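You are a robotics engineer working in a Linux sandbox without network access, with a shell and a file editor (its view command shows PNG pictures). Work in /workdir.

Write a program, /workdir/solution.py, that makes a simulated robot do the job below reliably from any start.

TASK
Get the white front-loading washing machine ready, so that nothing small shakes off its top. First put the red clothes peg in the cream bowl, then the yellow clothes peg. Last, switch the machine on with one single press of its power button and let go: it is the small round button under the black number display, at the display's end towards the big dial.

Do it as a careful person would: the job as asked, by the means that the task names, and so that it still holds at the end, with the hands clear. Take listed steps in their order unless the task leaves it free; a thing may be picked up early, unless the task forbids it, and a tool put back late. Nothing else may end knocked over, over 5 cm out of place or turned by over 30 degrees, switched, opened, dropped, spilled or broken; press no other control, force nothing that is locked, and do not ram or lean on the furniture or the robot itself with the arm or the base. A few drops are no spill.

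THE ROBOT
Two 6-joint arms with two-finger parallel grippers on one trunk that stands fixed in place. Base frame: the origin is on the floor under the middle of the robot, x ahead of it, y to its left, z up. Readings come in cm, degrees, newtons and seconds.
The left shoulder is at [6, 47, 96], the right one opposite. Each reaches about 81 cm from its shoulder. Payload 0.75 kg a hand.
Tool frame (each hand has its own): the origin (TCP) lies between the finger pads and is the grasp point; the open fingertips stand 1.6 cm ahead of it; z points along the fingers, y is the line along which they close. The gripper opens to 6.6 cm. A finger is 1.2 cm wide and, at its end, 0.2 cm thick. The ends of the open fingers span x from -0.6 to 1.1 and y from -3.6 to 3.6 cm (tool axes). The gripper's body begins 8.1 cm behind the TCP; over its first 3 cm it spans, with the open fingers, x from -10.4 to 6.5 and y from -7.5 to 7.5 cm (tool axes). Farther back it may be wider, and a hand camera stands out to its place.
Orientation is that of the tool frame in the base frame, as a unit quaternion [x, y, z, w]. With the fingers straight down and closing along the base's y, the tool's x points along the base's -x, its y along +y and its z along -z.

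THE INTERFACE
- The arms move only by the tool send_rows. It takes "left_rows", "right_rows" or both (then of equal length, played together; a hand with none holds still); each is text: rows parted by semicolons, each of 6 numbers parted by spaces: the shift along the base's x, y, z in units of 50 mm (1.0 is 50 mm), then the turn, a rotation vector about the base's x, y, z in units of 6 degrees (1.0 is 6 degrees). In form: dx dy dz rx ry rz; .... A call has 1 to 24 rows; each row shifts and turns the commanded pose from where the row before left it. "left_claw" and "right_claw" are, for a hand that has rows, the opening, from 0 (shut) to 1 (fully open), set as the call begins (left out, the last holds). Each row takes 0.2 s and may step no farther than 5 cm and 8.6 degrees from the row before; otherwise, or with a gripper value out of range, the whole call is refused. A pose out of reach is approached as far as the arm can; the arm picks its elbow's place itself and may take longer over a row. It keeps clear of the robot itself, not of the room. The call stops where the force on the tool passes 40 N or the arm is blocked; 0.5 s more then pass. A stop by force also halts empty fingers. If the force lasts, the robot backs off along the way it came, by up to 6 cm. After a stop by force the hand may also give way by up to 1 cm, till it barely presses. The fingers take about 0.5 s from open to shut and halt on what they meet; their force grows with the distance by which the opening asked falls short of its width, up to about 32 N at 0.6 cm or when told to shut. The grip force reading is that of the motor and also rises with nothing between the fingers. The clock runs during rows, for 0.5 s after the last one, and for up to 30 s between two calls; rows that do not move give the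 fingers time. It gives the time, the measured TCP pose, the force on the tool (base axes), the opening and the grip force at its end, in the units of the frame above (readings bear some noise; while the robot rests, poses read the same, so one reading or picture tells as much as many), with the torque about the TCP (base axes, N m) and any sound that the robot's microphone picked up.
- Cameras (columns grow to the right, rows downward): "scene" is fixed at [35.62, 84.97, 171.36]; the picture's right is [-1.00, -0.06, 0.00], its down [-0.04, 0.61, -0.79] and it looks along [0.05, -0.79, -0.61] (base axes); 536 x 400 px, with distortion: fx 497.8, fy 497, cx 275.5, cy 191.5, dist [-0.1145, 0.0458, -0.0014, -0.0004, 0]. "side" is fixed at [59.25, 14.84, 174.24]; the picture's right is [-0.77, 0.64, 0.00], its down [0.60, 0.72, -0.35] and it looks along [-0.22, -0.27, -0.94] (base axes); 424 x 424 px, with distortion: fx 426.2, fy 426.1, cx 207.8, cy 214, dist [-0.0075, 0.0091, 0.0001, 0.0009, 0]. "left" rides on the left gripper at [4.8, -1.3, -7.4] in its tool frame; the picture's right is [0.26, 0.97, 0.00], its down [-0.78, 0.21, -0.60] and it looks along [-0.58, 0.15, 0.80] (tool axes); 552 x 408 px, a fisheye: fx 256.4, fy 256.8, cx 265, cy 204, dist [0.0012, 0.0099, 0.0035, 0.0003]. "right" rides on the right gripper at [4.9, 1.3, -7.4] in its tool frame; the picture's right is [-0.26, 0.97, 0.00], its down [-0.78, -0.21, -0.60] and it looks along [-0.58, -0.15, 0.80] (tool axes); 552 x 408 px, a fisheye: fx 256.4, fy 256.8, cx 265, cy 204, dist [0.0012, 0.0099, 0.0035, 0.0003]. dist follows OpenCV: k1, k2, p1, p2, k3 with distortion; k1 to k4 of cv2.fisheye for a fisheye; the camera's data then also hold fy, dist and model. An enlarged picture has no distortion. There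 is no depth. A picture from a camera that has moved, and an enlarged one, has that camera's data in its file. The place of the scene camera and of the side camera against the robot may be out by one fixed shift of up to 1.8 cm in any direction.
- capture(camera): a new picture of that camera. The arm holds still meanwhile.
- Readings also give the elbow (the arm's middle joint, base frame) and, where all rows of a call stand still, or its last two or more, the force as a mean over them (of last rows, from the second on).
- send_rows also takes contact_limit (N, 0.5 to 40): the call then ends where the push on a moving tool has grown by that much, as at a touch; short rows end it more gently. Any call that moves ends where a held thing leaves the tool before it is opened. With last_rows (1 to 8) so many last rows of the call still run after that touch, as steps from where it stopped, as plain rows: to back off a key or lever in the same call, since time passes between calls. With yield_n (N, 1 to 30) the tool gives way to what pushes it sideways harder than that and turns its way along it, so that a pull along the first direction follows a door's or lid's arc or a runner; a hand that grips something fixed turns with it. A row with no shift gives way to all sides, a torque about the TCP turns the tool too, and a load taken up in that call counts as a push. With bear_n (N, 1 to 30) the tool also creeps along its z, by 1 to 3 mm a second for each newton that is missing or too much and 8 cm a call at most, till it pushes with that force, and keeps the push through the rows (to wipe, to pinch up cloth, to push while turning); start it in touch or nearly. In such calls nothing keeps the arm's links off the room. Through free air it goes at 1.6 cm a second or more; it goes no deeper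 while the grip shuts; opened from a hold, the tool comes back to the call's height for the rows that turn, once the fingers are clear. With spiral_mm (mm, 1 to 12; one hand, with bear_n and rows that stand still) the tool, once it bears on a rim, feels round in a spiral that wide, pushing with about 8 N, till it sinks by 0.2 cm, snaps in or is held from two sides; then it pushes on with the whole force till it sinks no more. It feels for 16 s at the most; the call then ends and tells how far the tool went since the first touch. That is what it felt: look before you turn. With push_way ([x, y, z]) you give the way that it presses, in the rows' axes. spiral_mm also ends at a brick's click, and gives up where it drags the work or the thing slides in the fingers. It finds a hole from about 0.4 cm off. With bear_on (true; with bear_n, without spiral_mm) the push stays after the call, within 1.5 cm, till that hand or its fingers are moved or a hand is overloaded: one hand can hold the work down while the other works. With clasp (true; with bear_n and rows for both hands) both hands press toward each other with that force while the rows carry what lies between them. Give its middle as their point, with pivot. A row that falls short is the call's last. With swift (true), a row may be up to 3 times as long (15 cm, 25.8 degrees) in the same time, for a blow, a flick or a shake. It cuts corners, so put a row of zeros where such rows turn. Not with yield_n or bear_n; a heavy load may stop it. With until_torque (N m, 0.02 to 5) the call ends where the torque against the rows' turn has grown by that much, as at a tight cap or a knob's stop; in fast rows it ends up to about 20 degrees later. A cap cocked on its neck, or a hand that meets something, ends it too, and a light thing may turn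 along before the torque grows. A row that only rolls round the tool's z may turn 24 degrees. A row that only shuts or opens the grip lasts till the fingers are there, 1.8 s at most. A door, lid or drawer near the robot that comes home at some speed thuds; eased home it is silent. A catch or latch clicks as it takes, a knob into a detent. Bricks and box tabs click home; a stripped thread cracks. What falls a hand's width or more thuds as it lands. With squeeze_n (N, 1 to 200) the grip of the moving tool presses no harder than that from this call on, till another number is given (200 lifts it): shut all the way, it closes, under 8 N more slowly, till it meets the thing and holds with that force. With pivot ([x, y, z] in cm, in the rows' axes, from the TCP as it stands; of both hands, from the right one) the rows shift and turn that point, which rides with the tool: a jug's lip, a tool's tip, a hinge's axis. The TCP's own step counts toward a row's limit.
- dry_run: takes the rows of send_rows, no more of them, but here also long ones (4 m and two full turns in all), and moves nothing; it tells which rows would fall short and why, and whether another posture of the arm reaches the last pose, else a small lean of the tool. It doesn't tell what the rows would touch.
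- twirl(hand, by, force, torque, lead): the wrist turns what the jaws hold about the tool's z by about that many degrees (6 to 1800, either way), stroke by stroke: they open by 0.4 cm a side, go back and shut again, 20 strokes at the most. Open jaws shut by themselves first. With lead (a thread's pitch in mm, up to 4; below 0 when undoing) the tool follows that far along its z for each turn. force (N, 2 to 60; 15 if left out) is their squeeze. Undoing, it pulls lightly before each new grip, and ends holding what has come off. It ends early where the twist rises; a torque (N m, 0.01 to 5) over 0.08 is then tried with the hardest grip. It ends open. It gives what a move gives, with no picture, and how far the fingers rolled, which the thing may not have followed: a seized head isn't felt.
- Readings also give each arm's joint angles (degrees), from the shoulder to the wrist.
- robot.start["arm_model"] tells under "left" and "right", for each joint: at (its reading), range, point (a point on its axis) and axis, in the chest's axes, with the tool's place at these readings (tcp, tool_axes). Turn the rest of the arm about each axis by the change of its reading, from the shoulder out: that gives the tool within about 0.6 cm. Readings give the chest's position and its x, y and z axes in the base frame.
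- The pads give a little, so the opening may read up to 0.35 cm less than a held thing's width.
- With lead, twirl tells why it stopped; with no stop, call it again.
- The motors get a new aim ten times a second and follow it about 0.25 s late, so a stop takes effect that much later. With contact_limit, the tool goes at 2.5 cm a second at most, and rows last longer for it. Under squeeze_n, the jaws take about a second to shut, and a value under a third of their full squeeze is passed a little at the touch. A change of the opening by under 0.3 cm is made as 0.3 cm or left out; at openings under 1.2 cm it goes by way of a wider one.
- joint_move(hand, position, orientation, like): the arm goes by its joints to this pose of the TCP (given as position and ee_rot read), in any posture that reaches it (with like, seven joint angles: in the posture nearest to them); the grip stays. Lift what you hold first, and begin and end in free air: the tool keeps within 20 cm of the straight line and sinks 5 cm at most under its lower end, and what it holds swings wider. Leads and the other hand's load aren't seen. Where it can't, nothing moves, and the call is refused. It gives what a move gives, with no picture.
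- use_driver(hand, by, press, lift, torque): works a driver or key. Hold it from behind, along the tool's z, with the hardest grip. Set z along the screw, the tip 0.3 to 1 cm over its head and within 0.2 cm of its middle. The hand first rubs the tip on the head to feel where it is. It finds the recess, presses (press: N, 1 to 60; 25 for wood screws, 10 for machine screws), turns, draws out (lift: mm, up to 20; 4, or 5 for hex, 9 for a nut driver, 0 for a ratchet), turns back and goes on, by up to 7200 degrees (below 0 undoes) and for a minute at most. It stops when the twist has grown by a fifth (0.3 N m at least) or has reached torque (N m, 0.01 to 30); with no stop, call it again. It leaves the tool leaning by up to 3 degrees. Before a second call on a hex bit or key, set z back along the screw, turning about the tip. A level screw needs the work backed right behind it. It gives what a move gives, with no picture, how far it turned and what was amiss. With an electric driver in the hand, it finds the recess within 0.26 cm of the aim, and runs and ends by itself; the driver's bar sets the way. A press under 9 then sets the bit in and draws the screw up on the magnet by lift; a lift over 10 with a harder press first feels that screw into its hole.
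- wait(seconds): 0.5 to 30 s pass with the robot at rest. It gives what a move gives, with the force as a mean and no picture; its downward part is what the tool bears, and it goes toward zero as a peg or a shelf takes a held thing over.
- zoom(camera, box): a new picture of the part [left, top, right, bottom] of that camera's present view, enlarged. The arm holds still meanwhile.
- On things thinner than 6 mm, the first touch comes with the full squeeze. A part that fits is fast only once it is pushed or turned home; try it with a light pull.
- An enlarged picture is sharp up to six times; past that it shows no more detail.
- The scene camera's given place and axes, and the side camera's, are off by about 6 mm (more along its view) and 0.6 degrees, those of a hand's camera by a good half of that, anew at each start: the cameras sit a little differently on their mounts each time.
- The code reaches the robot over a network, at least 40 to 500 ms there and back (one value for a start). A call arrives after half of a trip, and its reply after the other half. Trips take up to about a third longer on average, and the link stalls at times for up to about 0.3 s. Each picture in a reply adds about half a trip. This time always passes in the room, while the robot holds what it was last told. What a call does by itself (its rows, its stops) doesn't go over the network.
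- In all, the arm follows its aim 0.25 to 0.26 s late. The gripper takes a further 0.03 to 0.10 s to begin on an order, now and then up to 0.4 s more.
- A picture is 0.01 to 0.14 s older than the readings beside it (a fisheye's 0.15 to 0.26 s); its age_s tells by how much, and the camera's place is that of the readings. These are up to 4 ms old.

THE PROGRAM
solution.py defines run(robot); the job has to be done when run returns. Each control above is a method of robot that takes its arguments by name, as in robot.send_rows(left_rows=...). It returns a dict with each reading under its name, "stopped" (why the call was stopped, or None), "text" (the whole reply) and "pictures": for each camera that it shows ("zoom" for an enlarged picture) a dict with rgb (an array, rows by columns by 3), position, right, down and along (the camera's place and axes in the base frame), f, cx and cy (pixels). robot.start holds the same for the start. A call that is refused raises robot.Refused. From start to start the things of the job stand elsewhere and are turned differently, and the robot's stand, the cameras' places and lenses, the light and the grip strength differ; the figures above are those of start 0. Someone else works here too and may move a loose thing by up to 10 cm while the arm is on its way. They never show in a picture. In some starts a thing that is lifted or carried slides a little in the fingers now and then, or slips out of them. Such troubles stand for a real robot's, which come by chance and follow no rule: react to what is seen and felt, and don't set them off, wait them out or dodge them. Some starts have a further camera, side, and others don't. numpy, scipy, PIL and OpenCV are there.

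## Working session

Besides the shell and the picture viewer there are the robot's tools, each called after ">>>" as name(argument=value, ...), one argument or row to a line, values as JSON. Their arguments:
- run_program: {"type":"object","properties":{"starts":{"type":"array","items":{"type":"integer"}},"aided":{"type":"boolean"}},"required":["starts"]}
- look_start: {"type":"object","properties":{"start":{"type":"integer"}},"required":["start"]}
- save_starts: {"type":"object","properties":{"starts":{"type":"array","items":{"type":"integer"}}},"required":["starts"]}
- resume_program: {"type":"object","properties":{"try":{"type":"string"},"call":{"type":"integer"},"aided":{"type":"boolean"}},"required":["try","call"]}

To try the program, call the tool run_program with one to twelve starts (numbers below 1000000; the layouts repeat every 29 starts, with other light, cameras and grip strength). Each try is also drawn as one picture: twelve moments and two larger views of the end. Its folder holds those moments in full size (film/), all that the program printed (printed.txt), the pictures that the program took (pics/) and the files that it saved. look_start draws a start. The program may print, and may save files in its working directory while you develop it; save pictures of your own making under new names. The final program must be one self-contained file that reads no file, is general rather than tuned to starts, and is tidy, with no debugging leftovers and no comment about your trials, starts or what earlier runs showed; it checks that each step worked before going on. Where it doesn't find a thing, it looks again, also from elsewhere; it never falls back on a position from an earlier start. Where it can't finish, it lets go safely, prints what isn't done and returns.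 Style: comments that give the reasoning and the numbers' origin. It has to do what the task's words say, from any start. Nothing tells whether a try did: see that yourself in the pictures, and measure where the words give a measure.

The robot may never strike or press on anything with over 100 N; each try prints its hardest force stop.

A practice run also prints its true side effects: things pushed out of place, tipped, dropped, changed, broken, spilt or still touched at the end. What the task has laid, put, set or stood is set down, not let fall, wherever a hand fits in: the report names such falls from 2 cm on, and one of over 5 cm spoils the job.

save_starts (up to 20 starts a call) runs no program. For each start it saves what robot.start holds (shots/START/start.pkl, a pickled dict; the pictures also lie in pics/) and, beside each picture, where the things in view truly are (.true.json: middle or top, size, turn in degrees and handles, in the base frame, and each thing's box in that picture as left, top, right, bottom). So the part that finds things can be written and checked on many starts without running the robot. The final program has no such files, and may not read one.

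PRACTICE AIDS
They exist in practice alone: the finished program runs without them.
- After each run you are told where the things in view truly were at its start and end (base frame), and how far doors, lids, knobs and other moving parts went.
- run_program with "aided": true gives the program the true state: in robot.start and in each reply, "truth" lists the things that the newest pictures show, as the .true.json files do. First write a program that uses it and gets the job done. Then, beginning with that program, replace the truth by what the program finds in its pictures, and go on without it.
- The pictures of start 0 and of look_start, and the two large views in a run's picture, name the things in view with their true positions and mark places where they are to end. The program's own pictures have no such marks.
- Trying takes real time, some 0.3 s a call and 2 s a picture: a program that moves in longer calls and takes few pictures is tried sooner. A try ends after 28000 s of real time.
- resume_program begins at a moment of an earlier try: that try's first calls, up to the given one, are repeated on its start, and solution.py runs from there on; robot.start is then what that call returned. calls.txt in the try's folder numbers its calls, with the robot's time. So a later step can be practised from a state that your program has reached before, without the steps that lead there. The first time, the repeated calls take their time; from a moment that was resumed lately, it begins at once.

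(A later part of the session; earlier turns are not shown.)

```bash
cd /workdir/dev; ls; wc -l src/*; cat build.sh; cat src/10_head* src/30_arm*
```

```text
base.py
bowl0.py
build.sh
calib.py
dv.py
ed.py
err0.py
falls.py
fing.py
gaps.py
geo.py
grip.py
harness.py
kin.py
kin2.py
kin3.py
layouts.py
lib.py
mont.py
mv.py
panel0.py
pegshape.py
plot.py
reach.py
src
t_b2.py
t_b3.py
t_b4.py
t_bowl.py
t_con.py
t_sight.py
t_size.py
tips0.py
   75 src/10_head.py
  191 src/20_view.py
  259 src/30_arm.py
  144 src/40_sight.py
  550 src/50_pegs.py
   94 src/60_button.py
   48 src/90_run.py
 1361 total
#!/bin/sh
cd /workdir/dev
if [ "$1" = dev ]; then cat src/*.py harness.py > ../solution.py; else cat src/*.py | grep -v '#DBG' > ../solution.py; fi
python3 -c "import ast;ast.parse(open('/workdir/solution.py').read())" && wc -l ../solution.py
"""Put the red, then the yellow clothes peg into the bowl, and switch the washing machine on.

The right arm handles the pegs and the left one presses the button. The readings of these
light arms are centimetres off, so each arm calibrates itself on what its hand camera sees,
and every last move is aimed from a close look. Units are cm, degrees and newtons.
"""
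from contextlib import suppress
from copy import copy
from functools import lru_cache
from itertools import product
from typing import NamedTuple

import cv2
import numpy as np
from scipy import ndimage
from scipy.optimize import least_squares
from scipy.spatial import cKDTree
from scipy.spatial.distance import pdist
from scipy.spatial.transform import Rotation

UP = np.array([0.0, 0.0, 1.0])
NOTHING = np.empty((0, 3))

# The arm, from its model: shoulder to elbow, elbow to wrist, wrist to TCP.
UPPER_ARM, FOREARM, HAND = 30.58, 30.0, 20.0
SHOULDERS = {"left": np.array([6.0, 47.0, 96.0]), "right": np.array([6.0, -47.0, 96.0])}
# How far the wrist is sent from the shoulder. With the elbow nearly straight, the joints'
# friction reads as 35 N at the first of these and as the 40 N that stop a move at the second.
EASY_REACH, FULL_REACH = 57.5, 59.0
JOINT_DOUBT = np.array([1.0, 1.0, 1.0, 3.0, 3.0, 3.0])  # how far off each joint's zero may be

# The gripper in its tool frame, measured in pictures of it.
FULL_GAP = 6.6
EMPTY_GAP = 0.35  # half of a peg's thinnest part
# A finger's outline: x, z, and how far its inner and outer face lie beyond the gap.
FINGER = [(3.05, -7.0, 0.4, 2.4), (3.05, -4.2, 0.4, 2.4), (0.89, 1.6, 0.0, 0.1),
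          (-0.1, 1.6, 0.0, 0.1), (-3.0, -5.0, 0.5, 2.3), (-3.0, -7.0, 0.5, 2.3)]
# The fingertip's edges that the hand camera sees: x, y beyond the gap, z.
TIP_OUTLINE = np.array([(1.35, 1.32, -1.0), (0.89, -0.02, 1.6),
                        (-0.1, -0.03, 1.6), (-0.99, 0.2, -1.0)])
TIP = np.array([0.4, 0.0, 1.6])  # middle of the fingertips
PINCH = np.array([0.6, 0.0, 0.9])  # middle of the part that holds a thing 1 cm high
# The rest of the right hand: outlines in x and z, each with the y from and to which it reaches.
HAND_PARTS = [([(-2.6, -7), (3.2, -7), (3.2, -9.7), (-2.6, -9.7)], (-7.5, 7.5)),  # the fingers' rail
              ([(4.7, -7.7), (5.75, -6.85), (6.6, -7.9), (5, -9)], (-0.3, 2.9)),  # the camera
              ([(-10.4, -9.5), (-2.6, -9.5), (-2.6, -13), (-10.4, -13)], (-2.5, 2.5)),  # a bracket
              ([(-3.5, -9.7), (3.5, -9.7), (3.5, -22), (-3.5, -22)], (-3.5, 3.5))]  # the wrist

# The machine and the things on it.
TOP = 85.0  # height of the machine's top
COLOURS = ("red", "yellow")  # of the pegs, in the order asked for
# A peg lies flat as a wedge: 7.2 long, 1.0 high, 0.7 wide at its mouth (+x), 1.8 at its tail.
PEG = np.array([(x, side * half, z) for x, half in ((3.6, 0.35), (-3.6, 0.9))
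                for side in (-1, 1) for z in (-0.5, 0.5)])
PEG_TAPER = (1.8 - 0.7) / 7.2
PEG_ENDS = np.array([(3.6, 0.0, 0.0), (-3.6, 0.0, 0.0)])
PEG_LEVEL = TOP + 0.5
BOWL_PROFILE = np.array([(4.0, 0.0), (5.5, 1.3), (6.5, 3.5), (7.25, 6.25)])  # outer radius, height
BOWL_INSIDE = np.array([(3.7, 0.45), (5.1, 1.6), (6.1, 3.6), (6.85, 6.25)])
BOWL_RADIUS, BOWL_HEIGHT = BOWL_PROFILE[-1]
RIM_LEVEL = TOP + BOWL_HEIGHT
CARTON_HEIGHT = 25.0
# The wall cupboard over the machine: its underside, and the heading of its front, which
# passes 17 cm or more to the right of the right shoulder.
CUPBOARD_LEVEL, CUPBOARD_HEADING, CUPBOARD_ASIDE = 121.0, 45.0, 17.0
# The panel's frame has its origin at the foot of the power button, x into the machine,
# y towards the dial and z up. The display's corners in it:
DISPLAY = np.array([(0, 2.55, 2.0), (0, 2.55, 5.2), (0, -12.45, 5.2), (0, -12.45, 2.0)])
BUTTON_LEVEL = 76.0


class Trouble(Exception):
    """A step did not work."""


# ---------------------------------------------------------------- the arm

def camera_shift(view, tool, gap):
    """How far the hand camera sits from its given place (tool axes), by its view of the fingers."""
    corners = TIP_OUTLINE + [0, gap / 2, 0]
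    edges = np.vstack([sides_of(corners[::-1]), sides_of(corners * [1, -1, 1])])
    return -align_dark(view, tool.place(edges)) @ tool.axes


class Arm:
    """One arm with its hand camera. Its poses are true ones, as far as it is calibrated."""

    def __init__(self, robot, side):
        self.robot, self.side, self.shoulder = robot, side, SHOULDERS[side]
        self.offsets = np.zeros(6)  # true joint angles less those read
        self.sightings, self.touches = [], []  # what the offsets are fitted to
        self.held = NOTHING  # points of what the fingers hold, in the tool frame
        self.clicks = 0
        self._read(robot.start)
        self.command = self.reading
        self.mount = camera_shift(View(robot.start["pictures"][side]), self.reading, self.gap)

    def _read(self, reply):
        axes = Rotation.from_quat(reply[f"{self.side}_ee_rot"]).as_matrix()
        self.reading = Pose(np.array(reply[f"{self.side}_position"], float), axes)
        self.gap = reply[f"{self.side}_finger_gap"]
        self.clicks += "click" in str(reply.get("heard"))
        self.reply = reply

    def wrist(self, pose):
        return pose.position - HAND * pose.axes[..., 2]

    def elbow(self, pose):
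        """The elbow is up, in the upright plane through the shoulder and the wrist."""
        along = unit(self.wrist(pose) - self.shoulder)
        span = min(self.stretch(pose), UPPER_ARM + FOREARM - 0.05)
        ahead = (span ** 2 + UPPER_ARM ** 2 - FOREARM ** 2) / (2 * span)
        return self.shoulder + ahead * along + np.sqrt(UPPER_ARM ** 2 - ahead ** 2) * unit(UP - along[2] * along)

    def stretch(self, pose):
        return np.linalg.norm(self.wrist(pose) - self.shoulder)

    def joints(self, pose):
        """Axis and a point on it for each joint, with the tool at the pose."""
        elbow, wrist = self.elbow(pose), self.wrist(pose)
        across = unit(np.cross(UP, wrist - self.shoulder))
        forearm, fingers = unit(wrist - elbow), pose.axes[:, 2]
        return [(UP, self.shoulder), (across, self.shoulder), (across, elbow),
                (forearm, wrist), (unit(np.cross(forearm, fingers)), wrist), (fingers, wrist)]

    def correction(self, joints, offsets):
        """The rigid move from where the hand is read to where it is."""
        move = Pose(np.zeros(3), np.eye(3))
        for (axis, point), angle in zip(joints, offsets):
            matrix = turn(axis * angle)
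            move = move.carry(Pose(point - matrix @ point, matrix))
        return move

    def true_pose(self, reading):
        return self.correction(self.joints(reading), self.offsets).carry(reading)

    @property
    def pose(self):
        return self.true_pose(self.reading)

    def command_for(self, pose):
        """The reading at which the hand truly has this pose."""
        command = pose
        for _ in range(3):
            result = self.true_pose(command)
            command = Pose(command.position + pose.position - result.position,
                           turn(turn_between(result.axes, pose.axes)) @ command.axes)
        return command

    def within_reach(self, pose, reach=EASY_REACH):
        """The pose, drawn back level towards the shoulder if the wrist is beyond this reach."""
        span = self.wrist(pose) - self.shoulder
        excess = np.linalg.norm(flat(span)) - np.sqrt(reach ** 2 - span[2] ** 2)
        return pose.shifted(-max(excess, 0) * unit(flat(span)))

    def outline(self, pose, gap):
        """Points on the hand and on what it holds."""
        return pose.place(np.vstack([hand_points(gap), self.held]))

    def lowest(self, pose):
        return self.outline(pose, self.gap)[:, 2].min()

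    def sag(self, pose):
        """How far friction and weight leave the hand below its command while the shoulder lifts
        the arm. It was measured as 2.3 cm at 52 cm from the shoulder, and 4 cm at 72."""
        return 0.085 * max(apart(pose.position, self.shoulder) - 25, 10)

    def path(self, start, end, shares):
        """Poses between two, swinging round the shoulder as the arm's first joint does."""
        def unswung(pose):
            azimuth = heading_of(pose.position - self.shoulder)
            back = turn([0, 0, -azimuth])
            return azimuth, back @ (pose.position - self.shoulder), back @ pose.axes

        (azimuth, position, axes), (last_azimuth, last_position, last_axes) = unswung(start), unswung(end)
        twist = turn_between(axes, last_axes)
        return [Pose(self.shoulder, turn([0, 0, azimuth + share * (last_azimuth - azimuth)])).carry(
                Pose(position + share * (last_position - position), turn(share * twist) @ axes))
                for share in shares]

    def course(self, stops):
        """Where the hand will be, about every 2 cm, when it is sent through these poses.
        The sag builds up while the elbow rises, as it also does when the hand draws back."""
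        last, sag = self.true_pose(self.command), self.command.position[2] - self.reading.position[2]
        for stop in stops:
            count = 2 + int(np.linalg.norm(stop.position - last.position) / 2)
            for pose in self.path(last, stop, np.arange(1, count + 1) / count):
                rise = 2.5 * (self.elbow(pose) - self.elbow(last)) + 0.5 * (pose.position - last.position)
                last, sag = pose, np.clip(sag + rise[2], 0.8, self.sag(pose))
                yield pose.shifted(-sag * UP)

    def _send(self, poses, gap=None, **options):
        """Play commanded poses as rows."""
        if gap is not None:
            options[f"{self.side}_claw"] = gap / FULL_GAP
        for first in range(0, len(poses), 24):
            batch = [self.command, *poses[first:first + 24]]
            rows = [np.r_[(b.position - a.position) / 5, turn_between(a.axes, b.axes) / 6]
                    for a, b in zip(batch, batch[1:])]
            text = ";".join(" ".join(f"{value:.5f}" for value in row) for row in rows)
            self._read(self.robot.send_rows(**{f"{self.side}_rows": text}, **options))
            if self.reply["stopped"]:
                self.command = self.reading  # a stop drops the old command
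                raise Trouble(f"the {self.side} arm was stopped ({self.reply['stopped']})")
            self.command = batch[-1]

    def _glide(self, commands, step, gap=None):
        """Start and stop gently at each command, at most `step` cm and twice as many degrees a row."""
        poses = [self.command]
        for command in commands:
            command = self.within_reach(command, UPPER_ARM + FOREARM - 0.15)
            probe = self.path(poses[-1], command, np.linspace(0, 1, 9))
            length = 8 * max(max(np.linalg.norm(b.position - a.position),
                                 np.linalg.norm(turn_between(a.axes, b.axes)) / 2)
                             for a, b in zip(probe, probe[1:]))
            count = 1 + int(np.pi / 2 * length / step)
            shares = (1 - np.cos(np.pi * np.arange(1, count + 1) / count)) / 2
            # A last row stands still, since the arm and its pictures are a quarter of a second late.
            poses += self.path(poses[-1], command, np.r_[shares, 1])
        self._send(poses[1:], gap)

    def move(self, *poses, step=3.0, gap=None):
        """Go through the poses. Friction leaves the hand a little short of each, and sagging."""
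        self._glide([self.command_for(pose) for pose in poses], step, gap)

    def rise_to(self, height):
        """Swing up about the shoulder until the hand and its load are about this high, and draw
        back if the arm is stretched. Friction reads highest when the shoulder lifts while a nearly
        straight elbow bends. So the elbow first straightens a little, and then bends in one row."""
        lack = max(height - self.lowest(self.pose), 0)
        stretched = self.stretch(self.command) > EASY_REACH + 0.6
        if lack > 1 or stretched:
            slack = max(self.sag(self.pose) + self.reading.position[2] - self.command.position[2], 0)
            angle = np.degrees((lack + slack) / apart(self.pose.position, self.shoulder))
            swing = Pose(self.shoulder, turn(-angle * self.joints(self.command)[1][0]))
            raised = swing.carry(self.command.shifted(-self.shoulder))
            self._glide([raised.shifted(0.4 * unit(self.wrist(raised) - self.shoulder))], 1.5)
        if stretched:
            self._send([self.within_reach(self.command, EASY_REACH - 1.5)] * 2)

    def advance(self, shift, step=1.0):
        """Shift the command. Tells how the fingertips moved."""
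        before = self.pose.place(TIP)
        self._glide([self.command.shifted(shift)], step)
        return self.pose.place(TIP) - before

    def approach(self, pose, run_up, within=0.15, gap=None):
        """Come exactly onto the line of a straight run-up to the pose, and along it to its end.

        Where friction leaves a joint depends on the way it came, so small corrections go
        astray. But the same run-up gives the same miss, which the next one can allow for,
        and further steps in its direction are followed truly. Going a little too far is let
        pass, since taking it back would put slack into the joints."""
        command, way = self.command_for(pose), unit(run_up)
        for _ in range(4):
            self._glide([command.shifted(-run_up), command], 1.5, gap)
            miss = pose.place(TIP) - self.pose.place(TIP)
            miss -= np.clip(miss @ way, -0.7, 0) * way
            if np.linalg.norm(miss) < within:
                break
            command = command.shifted(miss)
        if np.linalg.norm(miss) > 0.8:
            raise Trouble(f"the {self.side} arm does not get to its aim")

    def set_gap(self, gap, **options):
        self._send([self.command] * 5, gap, **options)

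    def look(self):
        return self._view(self.robot.capture(camera=self.side)["pictures"][self.side])

    def zoom(self, view, spot, radius):
        """An enlarged picture of so many cm round a spot of the present view."""
        size = np.array(view.rgb.shape[1::-1])
        half = view.focal[0] * np.arctan2(radius, np.linalg.norm(spot - view.camera.position))
        middle = np.clip(view.project(spot), 0, size)
        box = np.r_[np.maximum(middle - half, 0), np.minimum(middle + half, size)].astype(int)
        return self._view(self.robot.zoom(camera=self.side, box=box.tolist())["pictures"]["zoom"])

    def _view(self, picture):
        view = View(picture)
        view.joints = self.joints(self.reading)
        view.read_camera = view.camera.shifted(self.reading.axes @ self.mount)
        view.camera = self.camera_of(view, self.offsets)
        for part in (finger_points(self.gap, -1), finger_points(self.gap, 1), self.held):
            points = self.pose.place(part)
            ahead = points[view.camera.local(points)[:, 2] > 1.5]
            if len(ahead):
                hull = cv2.convexHull(view.project(ahead).astype(np.int32))
                cv2.fillConvexPoly(view.clear, hull, 0)
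        return view

    def camera_of(self, view, offsets):
        return self.correction(view.joints, offsets).carry(view.read_camera)

    def note_sighting(self, name, view, seen, marks):
        """Keep the rays to points of a thing. `marks` has their true heights and distances."""
        self.sightings.append((name, view, unit(view.camera.local(seen)), marks))

    def note_touch(self, point):
        """Keep that this point of the tool is now on the machine's top."""
        self.touches.append((self.joints(self.reading), self.reading.place(point)))

    def _misfits(self, offsets):
        misfits, known = [], {}
        for name, view, rays, marks in self.sightings:
            camera = self.camera_of(view, offsets)
            rays = rays @ camera.axes.T
            steepness = np.maximum(-rays[:, 2], 0.1)
            ranges = (camera.position[2] - marks[:, 2]) / steepness
            points = camera.position + rays * ranges[:, None]
            # 0.2 cm of backlash and a pixel or two, which count for more in a slanting view.
            doubt = np.mean((0.2 + 0.005 * ranges) / steepness)
            misfits.append((pdist(points) - pdist(marks)) / (0.5 * doubt))
            middle, heading = points.mean(axis=0), heading_of(points[0] - points[-1])
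            earlier = known.setdefault(name, [])
            for old_middle, old_heading, old_doubt in earlier:
                shift = np.r_[(middle - old_middle)[:2], wrap(heading - old_heading, 180) / 8]
                misfits.append(shift / np.hypot(doubt, old_doubt) / len(earlier) ** 0.25)
            earlier.append((middle, heading, doubt))
        for joints, point in self.touches:
            misfits.append([(self.correction(joints, offsets).place(point)[2] - TOP) / 0.15])
        return np.concatenate(misfits + [0.3 * offsets / JOINT_DOUBT] * 11)

    def calibrate(self, *views):
        """Fit the joints' offsets so that each thing has its size and stays in its place from
        view to view. A thing that someone has moved gives outliers, which the loss ignores.
        The priors are split up, so that the loss leaves them whole."""
        for scale in (3.0, 1.0):
            self.offsets = least_squares(self._misfits, self.offsets, loss="cauchy", f_scale=scale,
                                         ftol=1e-4, max_nfev=20).x
        for view in views:
            view.camera = self.camera_of(view, self.offsets)
```

```bash
cd /workdir/dev; cat src/50_pegs*
```

```text
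# ---------------------------------------------------------------- the machine's top

def around_right(radius, azimuth, height, tilt, veer=0):
    """A pose by its distance and azimuth from the right shoulder."""
    place = flat(SHOULDERS["right"]) + radius * level(azimuth) + height * UP
    return Pose(place, tool_axes(azimuth + veer, tilt))


def azimuth_of(place):
    return heading_of(place - SHOULDERS["right"])


# Looks over the top, from postures unlike enough to tell the joints' offsets apart. They are
# high enough for a hand that is 3 cm off, and higher still only beside the cupboard.
SURVEY = [around_right(38, 45, 106, 15), around_right(44, 48, 101, 40, -35),
          around_right(45, 38, 103, 47, 0), around_right(44, 27, 99, 35, 25),
          around_right(47, 22, 99, 50, -5)]
FURTHER_SURVEY = [around_right(52, 28, 98, 25, -20), around_right(52, 42, 99, 35, 15),
                  around_right(60, 42, 100, 45, 0), around_right(60, 20, 99, 45, 0),
                  around_right(34, 36, 98, 20, -15)]


class Worktop:
    """What the right arm knows of the things on the machine, and how it gets about among them."""

    def __init__(self, arm):
        self.arm = arm
        self.bowl, self.in_bowl = None, []
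        self.drawn = 0  # how far the hand has drawn the bowl to the right
        self.pegs = {}  # colour to pose, of those that are known to lie on the top
        self.moves = dict.fromkeys(COLOURS, 0)  # sightings are compared only between a peg's moves
        self.views, self.carton = [], None
        self.spots = []  # where pegs were taken: places that are surely on the machine
        self.taken_with = None  # the hand's axes at the last grasp
        self.grip = None  # the fingers' gap with the held peg where the arm takes it to be

    def forget(self, colour):
        self.pegs.pop(colour, None)
        self.moves[colour] += 1

    def observe(self, colours=COLOURS):
        """Look, calibrate on the pegs, and bring the places up to date. Tells which were seen."""
        arm, view, seen = self.arm, self.arm.look(), {}
        for colour in colours:
            peg = None if colour in self.in_bowl else find_peg(view, colour)
            if peg is None or self.bowl is not None and apart(peg.position, self.bowl) < BOWL_PROFILE[0, 0]:
                continue
            close = arm.zoom(view, peg.position, 6.0)  # blur shortens a peg in the plain picture
            peg = find_peg(close, colour)
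            if peg is not None:
                ends = close.project(peg.place(PEG_ENDS))
                middle = close.on_level(ends, PEG_LEVEL).mean(axis=0)
                if self.bowl is not None and colour in self.pegs and apart(middle, self.pegs[colour].position) > 3:
                    self.forget(colour)
                arm.note_sighting((colour, self.moves[colour]), close, peg.place(PEG_ENDS),
                                  PEG_ENDS + PEG_LEVEL * UP)
                seen[colour] = close, ends
        self.views = self.views[-7:] + [view]
        arm.calibrate(*self.views, *(close for close, _ in seen.values()))
        for colour, (close, ends) in seen.items():
            mouth, tail = close.on_level(ends, PEG_LEVEL)
            self.pegs[colour] = Pose((mouth + tail) / 2, turn([0, 0, heading_of(mouth - tail)]))
        carton = np.vstack([find_carton(view) for view in self.views])
        self.carton = cKDTree(carton[:, :2]) if len(carton) else None
        if self.bowl is not None:
            self.follow_bowl(view)
        return seen

    def shows_in_place(self, colour):
        """Whether the last view has the peg's colour at its known place, though it may be partly hidden."""
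        view = self.views[-1]
        return shows_peg(view, colourfulness(view, colour), self.pegs[colour])

    def follow_bowl(self, view):
        """Tells whether this view shows that someone has moved the bowl, and notes where to."""
        bowl, score = find_bowl(view, self.bowl, 11)
        moved = score > max(0.4, find_bowl(view, self.bowl, 1.2)[1] + 0.15)
        if moved: print("   follow", (bowl - self.bowl)[:2], round(score, 2), round(find_bowl(view, self.bowl, 1.2)[1], 2))  #DBG
        if moved:
            self.bowl = bowl
        return moved

    def check_bowl(self):
        """A last look before the hand goes down to the bowl."""
        if self.follow_bowl(self.arm.look()):
            raise Trouble("the bowl has been moved")

    def guess_bowl(self, views):
        """The bowl's rough place, from whichever picture shows it best, the scene camera's too."""
        scene = View(self.arm.robot.capture(camera="scene")["pictures"]["scene"])
        middle = around_right(68, 30, TOP, 0).position
        self.bowl = max((find_bowl(view, middle, 28) for view in [scene, *views]), key=lambda find: find[1])[0]

    def survey(self):
        for pose in SURVEY:
            (self.arm.move if self.bowl is None else self.travel)(pose, gap=FULL_GAP)
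            self.observe()
        self.guess_bowl(self.views)
        self.sight_bowl()

    def search(self, colour):
        """Look from place after place until the peg is found."""
        for pose in SURVEY[::-1] + FURTHER_SURVEY:
            with suppress(Trouble):  # a place that the hand can't get to is left out
                self.travel(pose, FULL_GAP)
            if colour in self.observe():
                return
        raise Trouble(f"the {colour} peg was not found")

    def before_bowl(self, distance, height=4.5):
        """A pose that looks into the bowl, with the fingertips and their load so high over its rim.
        It veers where that keeps the arm off the cupboard or the carton."""
        poses = []
        for veer in (0, -15, 15, -30, 30, -45):
            heading = azimuth_of(self.bowl) + veer
            pose = tip_at(self.bowl - distance * level(heading), tool_axes(heading, 42))
            poses.append(self.arm.within_reach(self.over_rim(pose, height)))
        return max(poses, key=lambda pose: min(self.room_aloft(pose, FULL_GAP), 0.5))

    def over_rim(self, pose, height):
        return pose.shifted((RIM_LEVEL + height - self.arm.lowest(pose)) * UP)

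    def sight_bowl(self):
        """Measure the bowl from just in front of it, and go after it if it is elsewhere."""
        gap = None if len(self.arm.held) else FULL_GAP
        for far in SURVEY[::-1]:
            self.travel(self.before_bowl(6), gap)
            bowl, score = find_bowl(self.arm.look(), self.bowl, 13)
            shift = apart(bowl, self.bowl)
            if score < 0.4 or shift > 2.5: print("bowl", self.bowl[:2], bowl[:2], round(score, 2))  #DBG
            # A held peg hides much of the outline, so less will do right where the bowl was.
            if score < (0.15 if shift < 1.5 else 0.35):
                self.travel(far, gap)
                self.guess_bowl([self.arm.look()])
                continue
            self.bowl = bowl
            if shift < 3:
                return
        raise Trouble("the bowl was not found")

    def shows_in_bowl(self, colour):
        """Look into the bowl for a patch of the colour that stands out from the bowl's own."""
        floor = grid([5, 5, 0], 0.2)
        floor = floor[np.linalg.norm(floor, axis=1) < 5] + 1.2 * UP
        for look in ((3.5, 4.5), (6, 8)):  # from the second, the near wall hides none of the floor
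            with suppress(Trouble):
                self.travel(self.before_bowl(*look), FULL_GAP)
            view = self.arm.look()
            if self.follow_bowl(view):
                self.sight_bowl()
                view = self.arm.look()
            strength = view.sample(colourfulness(view, colour), view.project(self.bowl + floor))
            strength = strength[np.isfinite(strength)]
            area = 0.2 ** 2 * np.sum(strength > max(np.median(strength) + 0.14, 0.3)) if len(strength) else 0
            print("in", colour[0], round(area, 1), np.percentile(strength, [50, 85, 97]) if colour == "yellow" else "")  #DBG
            if area > 2:  # a peg shows about 8 square cm
                return True
        return False

    def carton_room(self, points):
        """How near the points come to the carton, whose place is known to about 1.2 cm."""
        low = points[points[:, 2] < TOP + CARTON_HEIGHT + 2, :2]
        return np.inf if self.carton is None else self.carton.query(low)[0].min(initial=np.inf) - 1.2

    def room_on_top(self, points, but):
        """How near the points come to the carton, the pegs (but one) or the bowl's outside,
        which overhangs its foot."""
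        heights = points[:, 2] - TOP
        wall = np.interp(heights, BOWL_PROFILE[:, 1], BOWL_PROFILE[:, 0])
        aside = np.linalg.norm(flat(points - self.bowl), axis=1) - wall
        rooms = [np.maximum(aside, heights - BOWL_HEIGHT).min(), self.carton_room(points)]
        return min(rooms + [(np.abs(peg.local(points)) - PEG.max(axis=0)).max(axis=1).min()
                            for colour, peg in self.pegs.items() if colour != but])

    def depth_in_bowl(self, points):
        """How far the points can sink into the bowl and stay 0.3 to 0.4 cm clear of it,
        and of a peg that lies in it."""
        radius = np.linalg.norm(flat(points - self.bowl), axis=-1)
        floor = np.maximum(np.interp(radius + 0.4, *BOWL_INSIDE.T), BOWL_INSIDE[0, 1] + len(self.in_bowl))
        return np.min(points[..., 2] - TOP - floor * (radius < BOWL_RADIUS + 0.4), axis=-1) - 0.3

    def cupboard_room(self, pose):
        """By how much the hand and the forearm (3.5 cm in radius) pass the cupboard."""
        def distance(points):
            before = CUPBOARD_ASIDE - (points - self.arm.shoulder) @ level(CUPBOARD_HEADING - 90)
            return np.hypot(np.maximum(before, 0), np.maximum(CUPBOARD_LEVEL - points[:, 2], 0)).min()

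        forearm = np.linspace(self.arm.elbow(pose), self.arm.wrist(pose), 16)
        return min(distance(pose.place(HAND_BODY)), distance(forearm) - 3.5)

    def room_aloft(self, pose, gap):
        """The room that a travelling hand has beyond its margins. It stays higher than the
        bowl's rim everywhere, since someone may have put the bowl anywhere."""
        points = self.arm.outline(pose, gap)
        return min(points[:, 2].min() - RIM_LEVEL - 0.8, self.carton_room(points) - 0.6,
                   self.cupboard_room(pose) - 2.0)

    def way_to(self, pose, gap):
        """The stops of the lowest free way to the pose, or None. It is direct, or it rises,
        draws back, goes across and comes down. Or it bows outwards, which keeps the elbow low."""
        arm = self.arm
        ends, ways = [arm.true_pose(arm.command), pose], [[pose]]
        for back, lift in product((0, 8, 16), (0, 2, 4, 6, -2)):
            height = max(end.position[2] for end in ends) + lift
            over = [end.shifted((height - end.position[2]) * UP - back * level(azimuth_of(end.position)))
                    for end in ends]
            ways.append([arm.within_reach(stop, max(EASY_REACH, arm.stretch(end)))
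                         for stop, end in zip(over, ends)] + [pose])
        for share, out in product((0.5, 0.25, 0.75), (5, 10)):
            between = arm.path(*ends, [share])[0]
            ways.append([arm.within_reach(between.shifted(out * level(azimuth_of(between.position)))), pose])
        gap = max(gap or 0, arm.gap)
        rooms, enough = [], min(self.room_aloft(arm.pose, gap) - 0.3, 0)
        for stops in ways:
            rooms.append(min(self.room_aloft(step, gap) for step in arm.course(stops)))
            if rooms[-1] >= enough:
                break
        # Where no way is roomy, one that uses up part of the margins will do.
        return ways[np.argmax(rooms)] if max(rooms) > enough - 0.7 else None

    def travel(self, pose, gap=None):
        """Go to the pose by a free way. Where the arm is so stretched that friction alone
        can stop it, it sets out again twice."""
        for tries_left in (2, 1, 0):
            try:
                self.arm.rise_to(RIM_LEVEL + 2)
                stops = self.way_to(pose, gap)
                if stops is None:
                    raise Trouble("there is no free way for the right hand")
                return self.arm.move(*stops, gap=gap)
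            except Trouble:
                if not tries_left or self.arm.stretch(self.arm.reading) < EASY_REACH - 1:
                    raise


# ---------------------------------------------------------------- the pegs

LOW_HOVER, HIGH_HOVER = 4.0, 8.5
RELEASE_GAP = 2.2  # lets the peg's tail through
MOST_FALL = 4.2  # of a peg into the bowl; 5 cm would spoil the job


class Grasp(NamedTuple):
    """A way to take a peg, apart from where that lies."""
    along: float  # from the peg's middle towards its mouth
    twist: float  # the hand's heading less the peg's
    tilt: float
    lean: float
    gap: float
    way_out: np.ndarray  # the hand's shift for each cm of height; it comes in the same way

    def pose(self, peg):
        """With the fingertips on the top."""
        axes = tool_axes(heading_of(peg.axes[:, 0]) + self.twist, self.tilt, self.lean)
        pose = tip_at(peg.position + self.along * peg.axes[:, 0], axes, PINCH)
        return pose.shifted((TOP - pose.place(lowest_tip(axes, self.gap))[2]) * UP)

    def hover(self, peg, height):
        """Above the grasp, and so far back that the peg is in the picture, clear of the fingers."""
        pose = self.pose(peg)
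        back = 0.75 * flat(pose.axes[:, 2]) / pose.axes[2, 2]
        return pose.shifted(height * (UP + back) + LOW_HOVER * flat(self.way_out))


def lowest_tip(axes, gap):
    corners = np.array([(x, side * gap / 2, TIP[2]) for x in (-0.1, 0.89) for side in (-1, 1)])
    return corners[np.argmin(corners @ axes[2])]


def ends_of(corners):
    """The middles of a peg's mouth and tail."""
    return corners.reshape(2, 4, 3).mean(axis=1)


def peg_in_hand(pose, grasp, peg):
    """The peg's corners in the tool frame. The shut fingers have turned it square to them."""
    way = unit(np.cross(pose.axes[:, 1], UP))
    way *= np.sign(way @ peg.axes[:, 0])
    height = pose.place(lowest_tip(pose.axes, grasp.gap))[2] + 0.5
    middle = flat(pose.place(PINCH)) - grasp.along * way + height * UP
    return pose.local(Pose(middle, turn([0, 0, heading_of(way)])).place(PEG))


class Releases:
    """The poses in reach that have the fingers as deep in the bowl as they go. The farther the
    bowl, the more the hand has to tilt, and the sooner the fingers' undersides near the rim."""

    def __init__(self, top):
        self.top, arm, found = top, top.arm, []
        for tilt, veer, beyond in product(range(20, 67, 2), (0, -20, 20), np.arange(-4, 3.3, 0.4)):
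            heading = azimuth_of(top.bowl) + veer
            pose = tip_at(top.bowl + beyond * level(heading) + 10 * UP, tool_axes(heading, tilt))
            points = pose.place(hand_points(RELEASE_GAP))
            pose = pose.shifted(-top.depth_in_bowl(points) * UP)
            if (arm.stretch(pose) < FULL_REACH and top.carton_room(points) > 0.5
                    and top.cupboard_room(top.over_rim(pose, 2.5)) > 1.5):
                found.append((*pose, 0.01 * abs(veer) + 0.2 * max(arm.stretch(pose) - EASY_REACH, 0)))
        if not found:
            raise Trouble("the bowl is out of reach")
        self.positions, self.axes, self.dislikes = map(np.array, zip(*found))

    def best(self, held):
        """The pose that has a held peg lowest and well inside, and how far its middle then falls."""
        points = self.positions[:, None] + held @ self.axes.transpose(0, 2, 1)
        lifts = np.maximum(-self.top.depth_in_bowl(points), 0)
        falls = points[..., 2].mean(axis=1) + lifts - (PEG_LEVEL + BOWL_INSIDE[0, 1])
        widest = np.linalg.norm(flat(points - self.top.bowl), axis=-1).max(axis=1)
        best = np.argmin(falls + self.dislikes + 0.15 * widest + 3 * np.maximum(widest - 6.2, 0))
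        return Pose(self.positions[best] + lifts[best] * UP, self.axes[best]), falls[best]


def grasp_options(top, peg):
    """Grasps with what speaks against each, the plainest first. Best is square across the
    spring, since squeezing the tail opens the peg. But for a far bowl, a peg taken by its end
    with the hand upright hangs lower when the hand tilts. A far peg that lies crosswise
    has to be taken askew: the fingers straighten it as they shut."""
    releases, options = Releases(top), []
    # From under the bowl's overhang, the way out slants away from the bowl.
    slant = np.clip((11 - apart(peg.position, top.bowl)) / 5, 0, 0.7)
    way_out = UP + slant * unit(flat(peg.position - top.bowl))
    for (along, dislike), about, tilt in product(
            ((0.5, 0), (1.5, 4), (2.4, 10), (-1.0, 40), (-2.4, 80)), (0, 180), range(0, 51, 5)):
        square = Grasp(along, about, tilt, 0, 3.8, way_out)
        fall = releases.best(peg_in_hand(square.pose(peg), square, peg))[1]
        dislike += 0.15 * abs(tilt - 30) + 14 * max(fall - 1.4, 0) + 25 * max(fall - 3.2, 0)
        for skew, lean, tight in product(range(-50, 51, 5), (0, -6, 6, -12, 12), (0, 0.8)):
            veer = wrap(heading_of(peg.axes[:, 0]) + about + skew - azimuth_of(peg.position))
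            if abs(veer) < 100:
                grasp = Grasp(along, about + skew, tilt, lean, 3.8 + 0.03 * abs(skew) - tight, way_out)
                options.append((dislike + abs(skew) + 2.5 * abs(lean) + 10 * tight + 0.1 * abs(veer), grasp))
    return sorted(options, key=lambda option: option[0])


def choose_grasp(top, colour):
    """The best grasp that is in reach and has room, or None."""
    arm, peg = top.arm, top.pegs[colour]
    best, least = None, np.inf
    for cost, grasp in grasp_options(top, peg):
        if cost >= least:
            break
        pose = grasp.pose(peg)
        stretch = arm.stretch(pose.shifted(LOW_HOVER * grasp.way_out))
        cost += 8 * max(stretch - EASY_REACH, 0)
        if cost >= least or stretch > FULL_REACH + 0.3 or pose.place(HAND_BODY)[:, 2].min() < TOP + 0.8:
            continue
        high, low = grasp.hover(peg, HIGH_HOVER), grasp.hover(peg, LOW_HOVER)
        stages = [pose.shifted(height * grasp.way_out) for height in (0, 2, LOW_HOVER)] + [low]
        room = min(top.room_on_top(np.vstack([arm.outline(stage, grasp.gap) for stage in stages]), colour),
                   top.room_on_top(arm.outline(high, FULL_GAP), colour) - 0.3)
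        cost += 60 * max(0.9 - room, 0)
        if cost < least and room > 0.1 and top.cupboard_room(high) > 1.5:
            best, least = grasp, cost
    return best


def draw_bowl(top, distance):
    """Pinch the right side of the rim, and slide the bowl so far to the right."""
    arm, heading = top.arm, azimuth_of(top.bowl)
    right = level(heading - 90)
    # 1.5 cm under the rim, the wall is 6.65 cm from the middle and leans out by 15 degrees.
    wall = top.bowl + 6.65 * right + level(heading) + (BOWL_HEIGHT - 1.5) * UP
    poses = [tip_at(wall, tool_axes(heading, tilt, 15)) for tilt in range(30, 56, 5)]
    pose = min(poses, key=lambda pose: max(arm.stretch(pose), EASY_REACH - 0.5))
    if arm.stretch(pose) > FULL_REACH:
        raise Trouble("the bowl's rim is out of reach")
    top.travel(arm.within_reach(top.over_rim(pose, 2.5)), 3.2)
    top.check_bowl()
    arm.approach(pose, -3 * UP, 0.5)
    arm.set_gap(0, squeeze_n=8)
    print("   rim", arm.gap, distance)  #DBG
    start = arm.pose.position
    try:
        if arm.gap < 0.2:  # half of the wall's thickness
            raise Trouble("the fingers missed the bowl's rim")
        for _ in range(2):  # friction leaves the first go a centimetre short
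            arm.advance((distance - (arm.pose.position - start) @ right) * right)
    finally:
        drawn = (arm.pose.position - start) @ right
        top.bowl, top.drawn = top.bowl + drawn * right, top.drawn + drawn
        arm.set_gap(3.2, squeeze_n=200)
    top.sight_bowl()


def make_room(top, colour):
    """A far peg right behind the bowl can't be taken. So slide the bowl aside, where that helps,
    to the right, since the carton and the machine's front edge are on the left.
    Tells the grasp that there then is."""
    for distance in (6, 9, 12) if top.drawn < 3 else ():
        trial = copy(top)
        trial.bowl = top.bowl + distance * level(azimuth_of(top.bowl) - 90)
        clear = all(apart(peg.position, trial.bowl) > BOWL_RADIUS + 3.6 for peg in top.pegs.values())
        if clear and choose_grasp(trial, colour):
            draw_bowl(top, distance)
            if grasp := choose_grasp(top, colour):
                return grasp
            break
    raise Trouble(f"the {colour} peg can't be reached")


def hover_over(top, colour):
    """Come down over the peg by looks, so that it is followed if someone moves it."""
    arm, close = top.arm, False
    for _ in range(7):
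        expected = top.pegs[colour]
        if not close:
            grasp = choose_grasp(top, colour) or make_room(top, colour)
            bowl = top.bowl
            print("grasp", colour[0], expected.position[:2].round(1), round(heading_of(expected.axes[:, 0])), np.r_[grasp[:5]].round(1).tolist(), round(np.linalg.norm(grasp.way_out[:2]), 1))  #DBG
            top.travel(arm.within_reach(grasp.hover(expected, HIGH_HOVER)), FULL_GAP)
        else:
            arm.approach(grasp.hover(expected, LOW_HOVER), -3 * UP, 0.6, grasp.gap)
        if colour not in top.observe([colour]) and not top.shows_in_place(colour):
            raise Trouble(f"the {colour} peg is no longer where it was")
        peg = top.pegs[colour]
        turned = wrap(heading_of(peg.axes[:, 0]) - heading_of(expected.axes[:, 0]))
        still = apart(peg.position, expected.position) < 1.2 and abs(turned) < 10 and top.bowl is bowl
        if close and still:
            return grasp
        close = still
    raise Trouble(f"the {colour} peg does not stay in place")


def feel_for_top(arm, tip, way_out):
    """Go down in steps, which in free air are followed to within 0.05 cm, until they fall short.
    Tells whether they did."""
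    lost = 0
    while arm.pose.place(tip)[2] > TOP - 1.0:
        lost = max(0, lost + 0.25 + arm.advance(-0.3 * way_out)[2])
        if lost > 0.22:
            arm.advance(lost * UP)
            return True
    return False


def take(top, colour):
    arm = top.arm
    grasp = hover_over(top, colour)
    peg = top.pegs[colour]
    pose = grasp.pose(peg)
    tip = lowest_tip(pose.axes, grasp.gap)
    top.forget(colour)
    try:
        arm.approach(pose.shifted(1.3 * grasp.way_out), -3 * grasp.way_out, 0.2)
        touched = feel_for_top(arm, tip, grasp.way_out)
        arm.set_gap(0)
        print("   shut", arm.gap, touched, arm.pose.place(tip) - pose.place(tip))  #DBG
        if not EMPTY_GAP < arm.gap < 2.1:
            arm.set_gap(grasp.gap)
            raise Trouble(f"the fingers missed the {colour} peg")
        if touched:
            arm.note_touch(tip)
        arm.held, top.grip = peg_in_hand(arm.pose, grasp, peg), arm.gap
        arm.calibrate()
        top.spots.append(peg.position)
        top.taken_with = arm.pose.axes
    finally:
        arm.advance(3 * grasp.way_out)
    check_hold(top, colour)


def check_hold(top, colour):
    """The peg is a wedge, so the fingers' gap tells how far it has slid along itself.
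    Allows for that, and tells whether it has. The gap reads to 0.05 cm."""
    arm = top.arm
    if arm.gap < EMPTY_GAP:
        arm.held = NOTHING
        raise Trouble(f"the {colour} peg slipped out")
    if abs(arm.gap - top.grip) < 0.1:
        return False
    mouth, tail = ends_of(arm.held)
    print("   slid", top.grip, arm.gap)  #DBG
    arm.held, top.grip = arm.held + (arm.gap - top.grip) / PEG_TAPER * unit(mouth - tail), arm.gap
    return True


def lay_down(top):
    """Lay the held peg on a near, free spot, with its mouth pointing outwards as far as may be.
    There it can be taken by that end with the hand upright. Tells its pose."""
    arm, options = top.arm, []
    mouth, tail = ends_of(arm.held)
    for spot, angle in product(top.spots, range(0, 360, 10)):
        pose = tip_at(spot, turn([0, 0, angle]) @ top.taken_with, (mouth + tail) / 2)
        heading, azimuth = heading_of(pose.axes @ (mouth - tail)), azimuth_of(spot)
        if (abs(wrap(heading_of(-pose.axes[:, 0]) - azimuth)) < 100 and arm.stretch(pose) < FULL_REACH
                and top.room_on_top(arm.outline(pose, RELEASE_GAP), None) > 0.3
                and top.room_aloft(top.over_rim(pose, 2.5), RELEASE_GAP) > 0):
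            cost = apart(spot, arm.shoulder) + 0.1 * abs(wrap(heading - azimuth))
            options.append((cost, pose, Pose(spot, turn([0, 0, heading]))))
    if not options:
        raise Trouble("there is no room to lay the peg down")
    _, pose, peg = min(options, key=lambda option: option[0])
    top.travel(arm.within_reach(top.over_rim(pose, 2.5)))
    top.check_bowl()
    arm.approach(pose.shifted(1.3 * UP), -3 * UP, 0.5)
    feel_for_top(arm, arm.held[np.argmin(arm.held @ pose.axes[2])], UP)
    let_go(arm)
    print("laid", peg.position[:2], round(heading_of(peg.axes[:, 0])))  #DBG
    return peg


def let_go(arm):
    arm.set_gap(RELEASE_GAP)
    arm.held = NOTHING


def set_in_bowl(top, colour):
    arm = top.arm
    pose = Releases(top).best(arm.held)[0]
    print("release", round(pose.place(arm.held)[:, 2].mean() - TOP, 1), "tilt", round(np.degrees(np.arccos(-pose.axes[2, 2]))), round(arm.stretch(pose), 1))  #DBG
    top.travel(arm.within_reach(top.over_rim(pose, 2.5), max(arm.stretch(pose), EASY_REACH)))
    top.check_bowl()
    if check_hold(top, colour):
        raise Trouble(f"the {colour} peg has slid in the fingers")
    # This run-up goes round the shoulder, and so does not stretch the arm further.
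    span = arm.wrist(pose) - arm.shoulder
    down = unit(np.cross(np.cross(UP, span), span))
    arm.approach(pose.shifted(-2 * down), 3 * down, 0.4)
    arm.advance(((pose.position - arm.pose.position) @ down) * down)
    if np.linalg.norm(arm.pose.place(TIP) - pose.place(TIP)) > 0.7: print("   at", arm.pose.place(TIP) - pose.place(TIP))  #DBG
    let_go(arm)


def bring(top, colour):
    """Get the peg into the fingers and before the bowl. Tells how far it would fall into that."""
    if not len(top.arm.held):
        if colour not in top.pegs:
            top.search(colour)
        take(top, colour)
    top.sight_bowl()
    check_hold(top, colour)
    return Releases(top).best(top.arm.held)[1]


def put_away(top, colour, attempt):
    """Get the peg into the bowl. Later attempts begin by finding out where it has got to."""
    arm = top.arm
    if attempt:
        top.forget(colour)
        if arm.gap < EMPTY_GAP:
            arm.held = NOTHING
        if not len(arm.held) and top.shows_in_bowl(colour):
            return
    if bring(top, colour) > MOST_FALL and attempt < 4:
        top.pegs[colour] = lay_down(top)
        bring(top, colour)
    set_in_bowl(top, colour)
    if not top.shows_in_bowl(colour):
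        raise Trouble(f"the {colour} peg does not show in the bowl")
```

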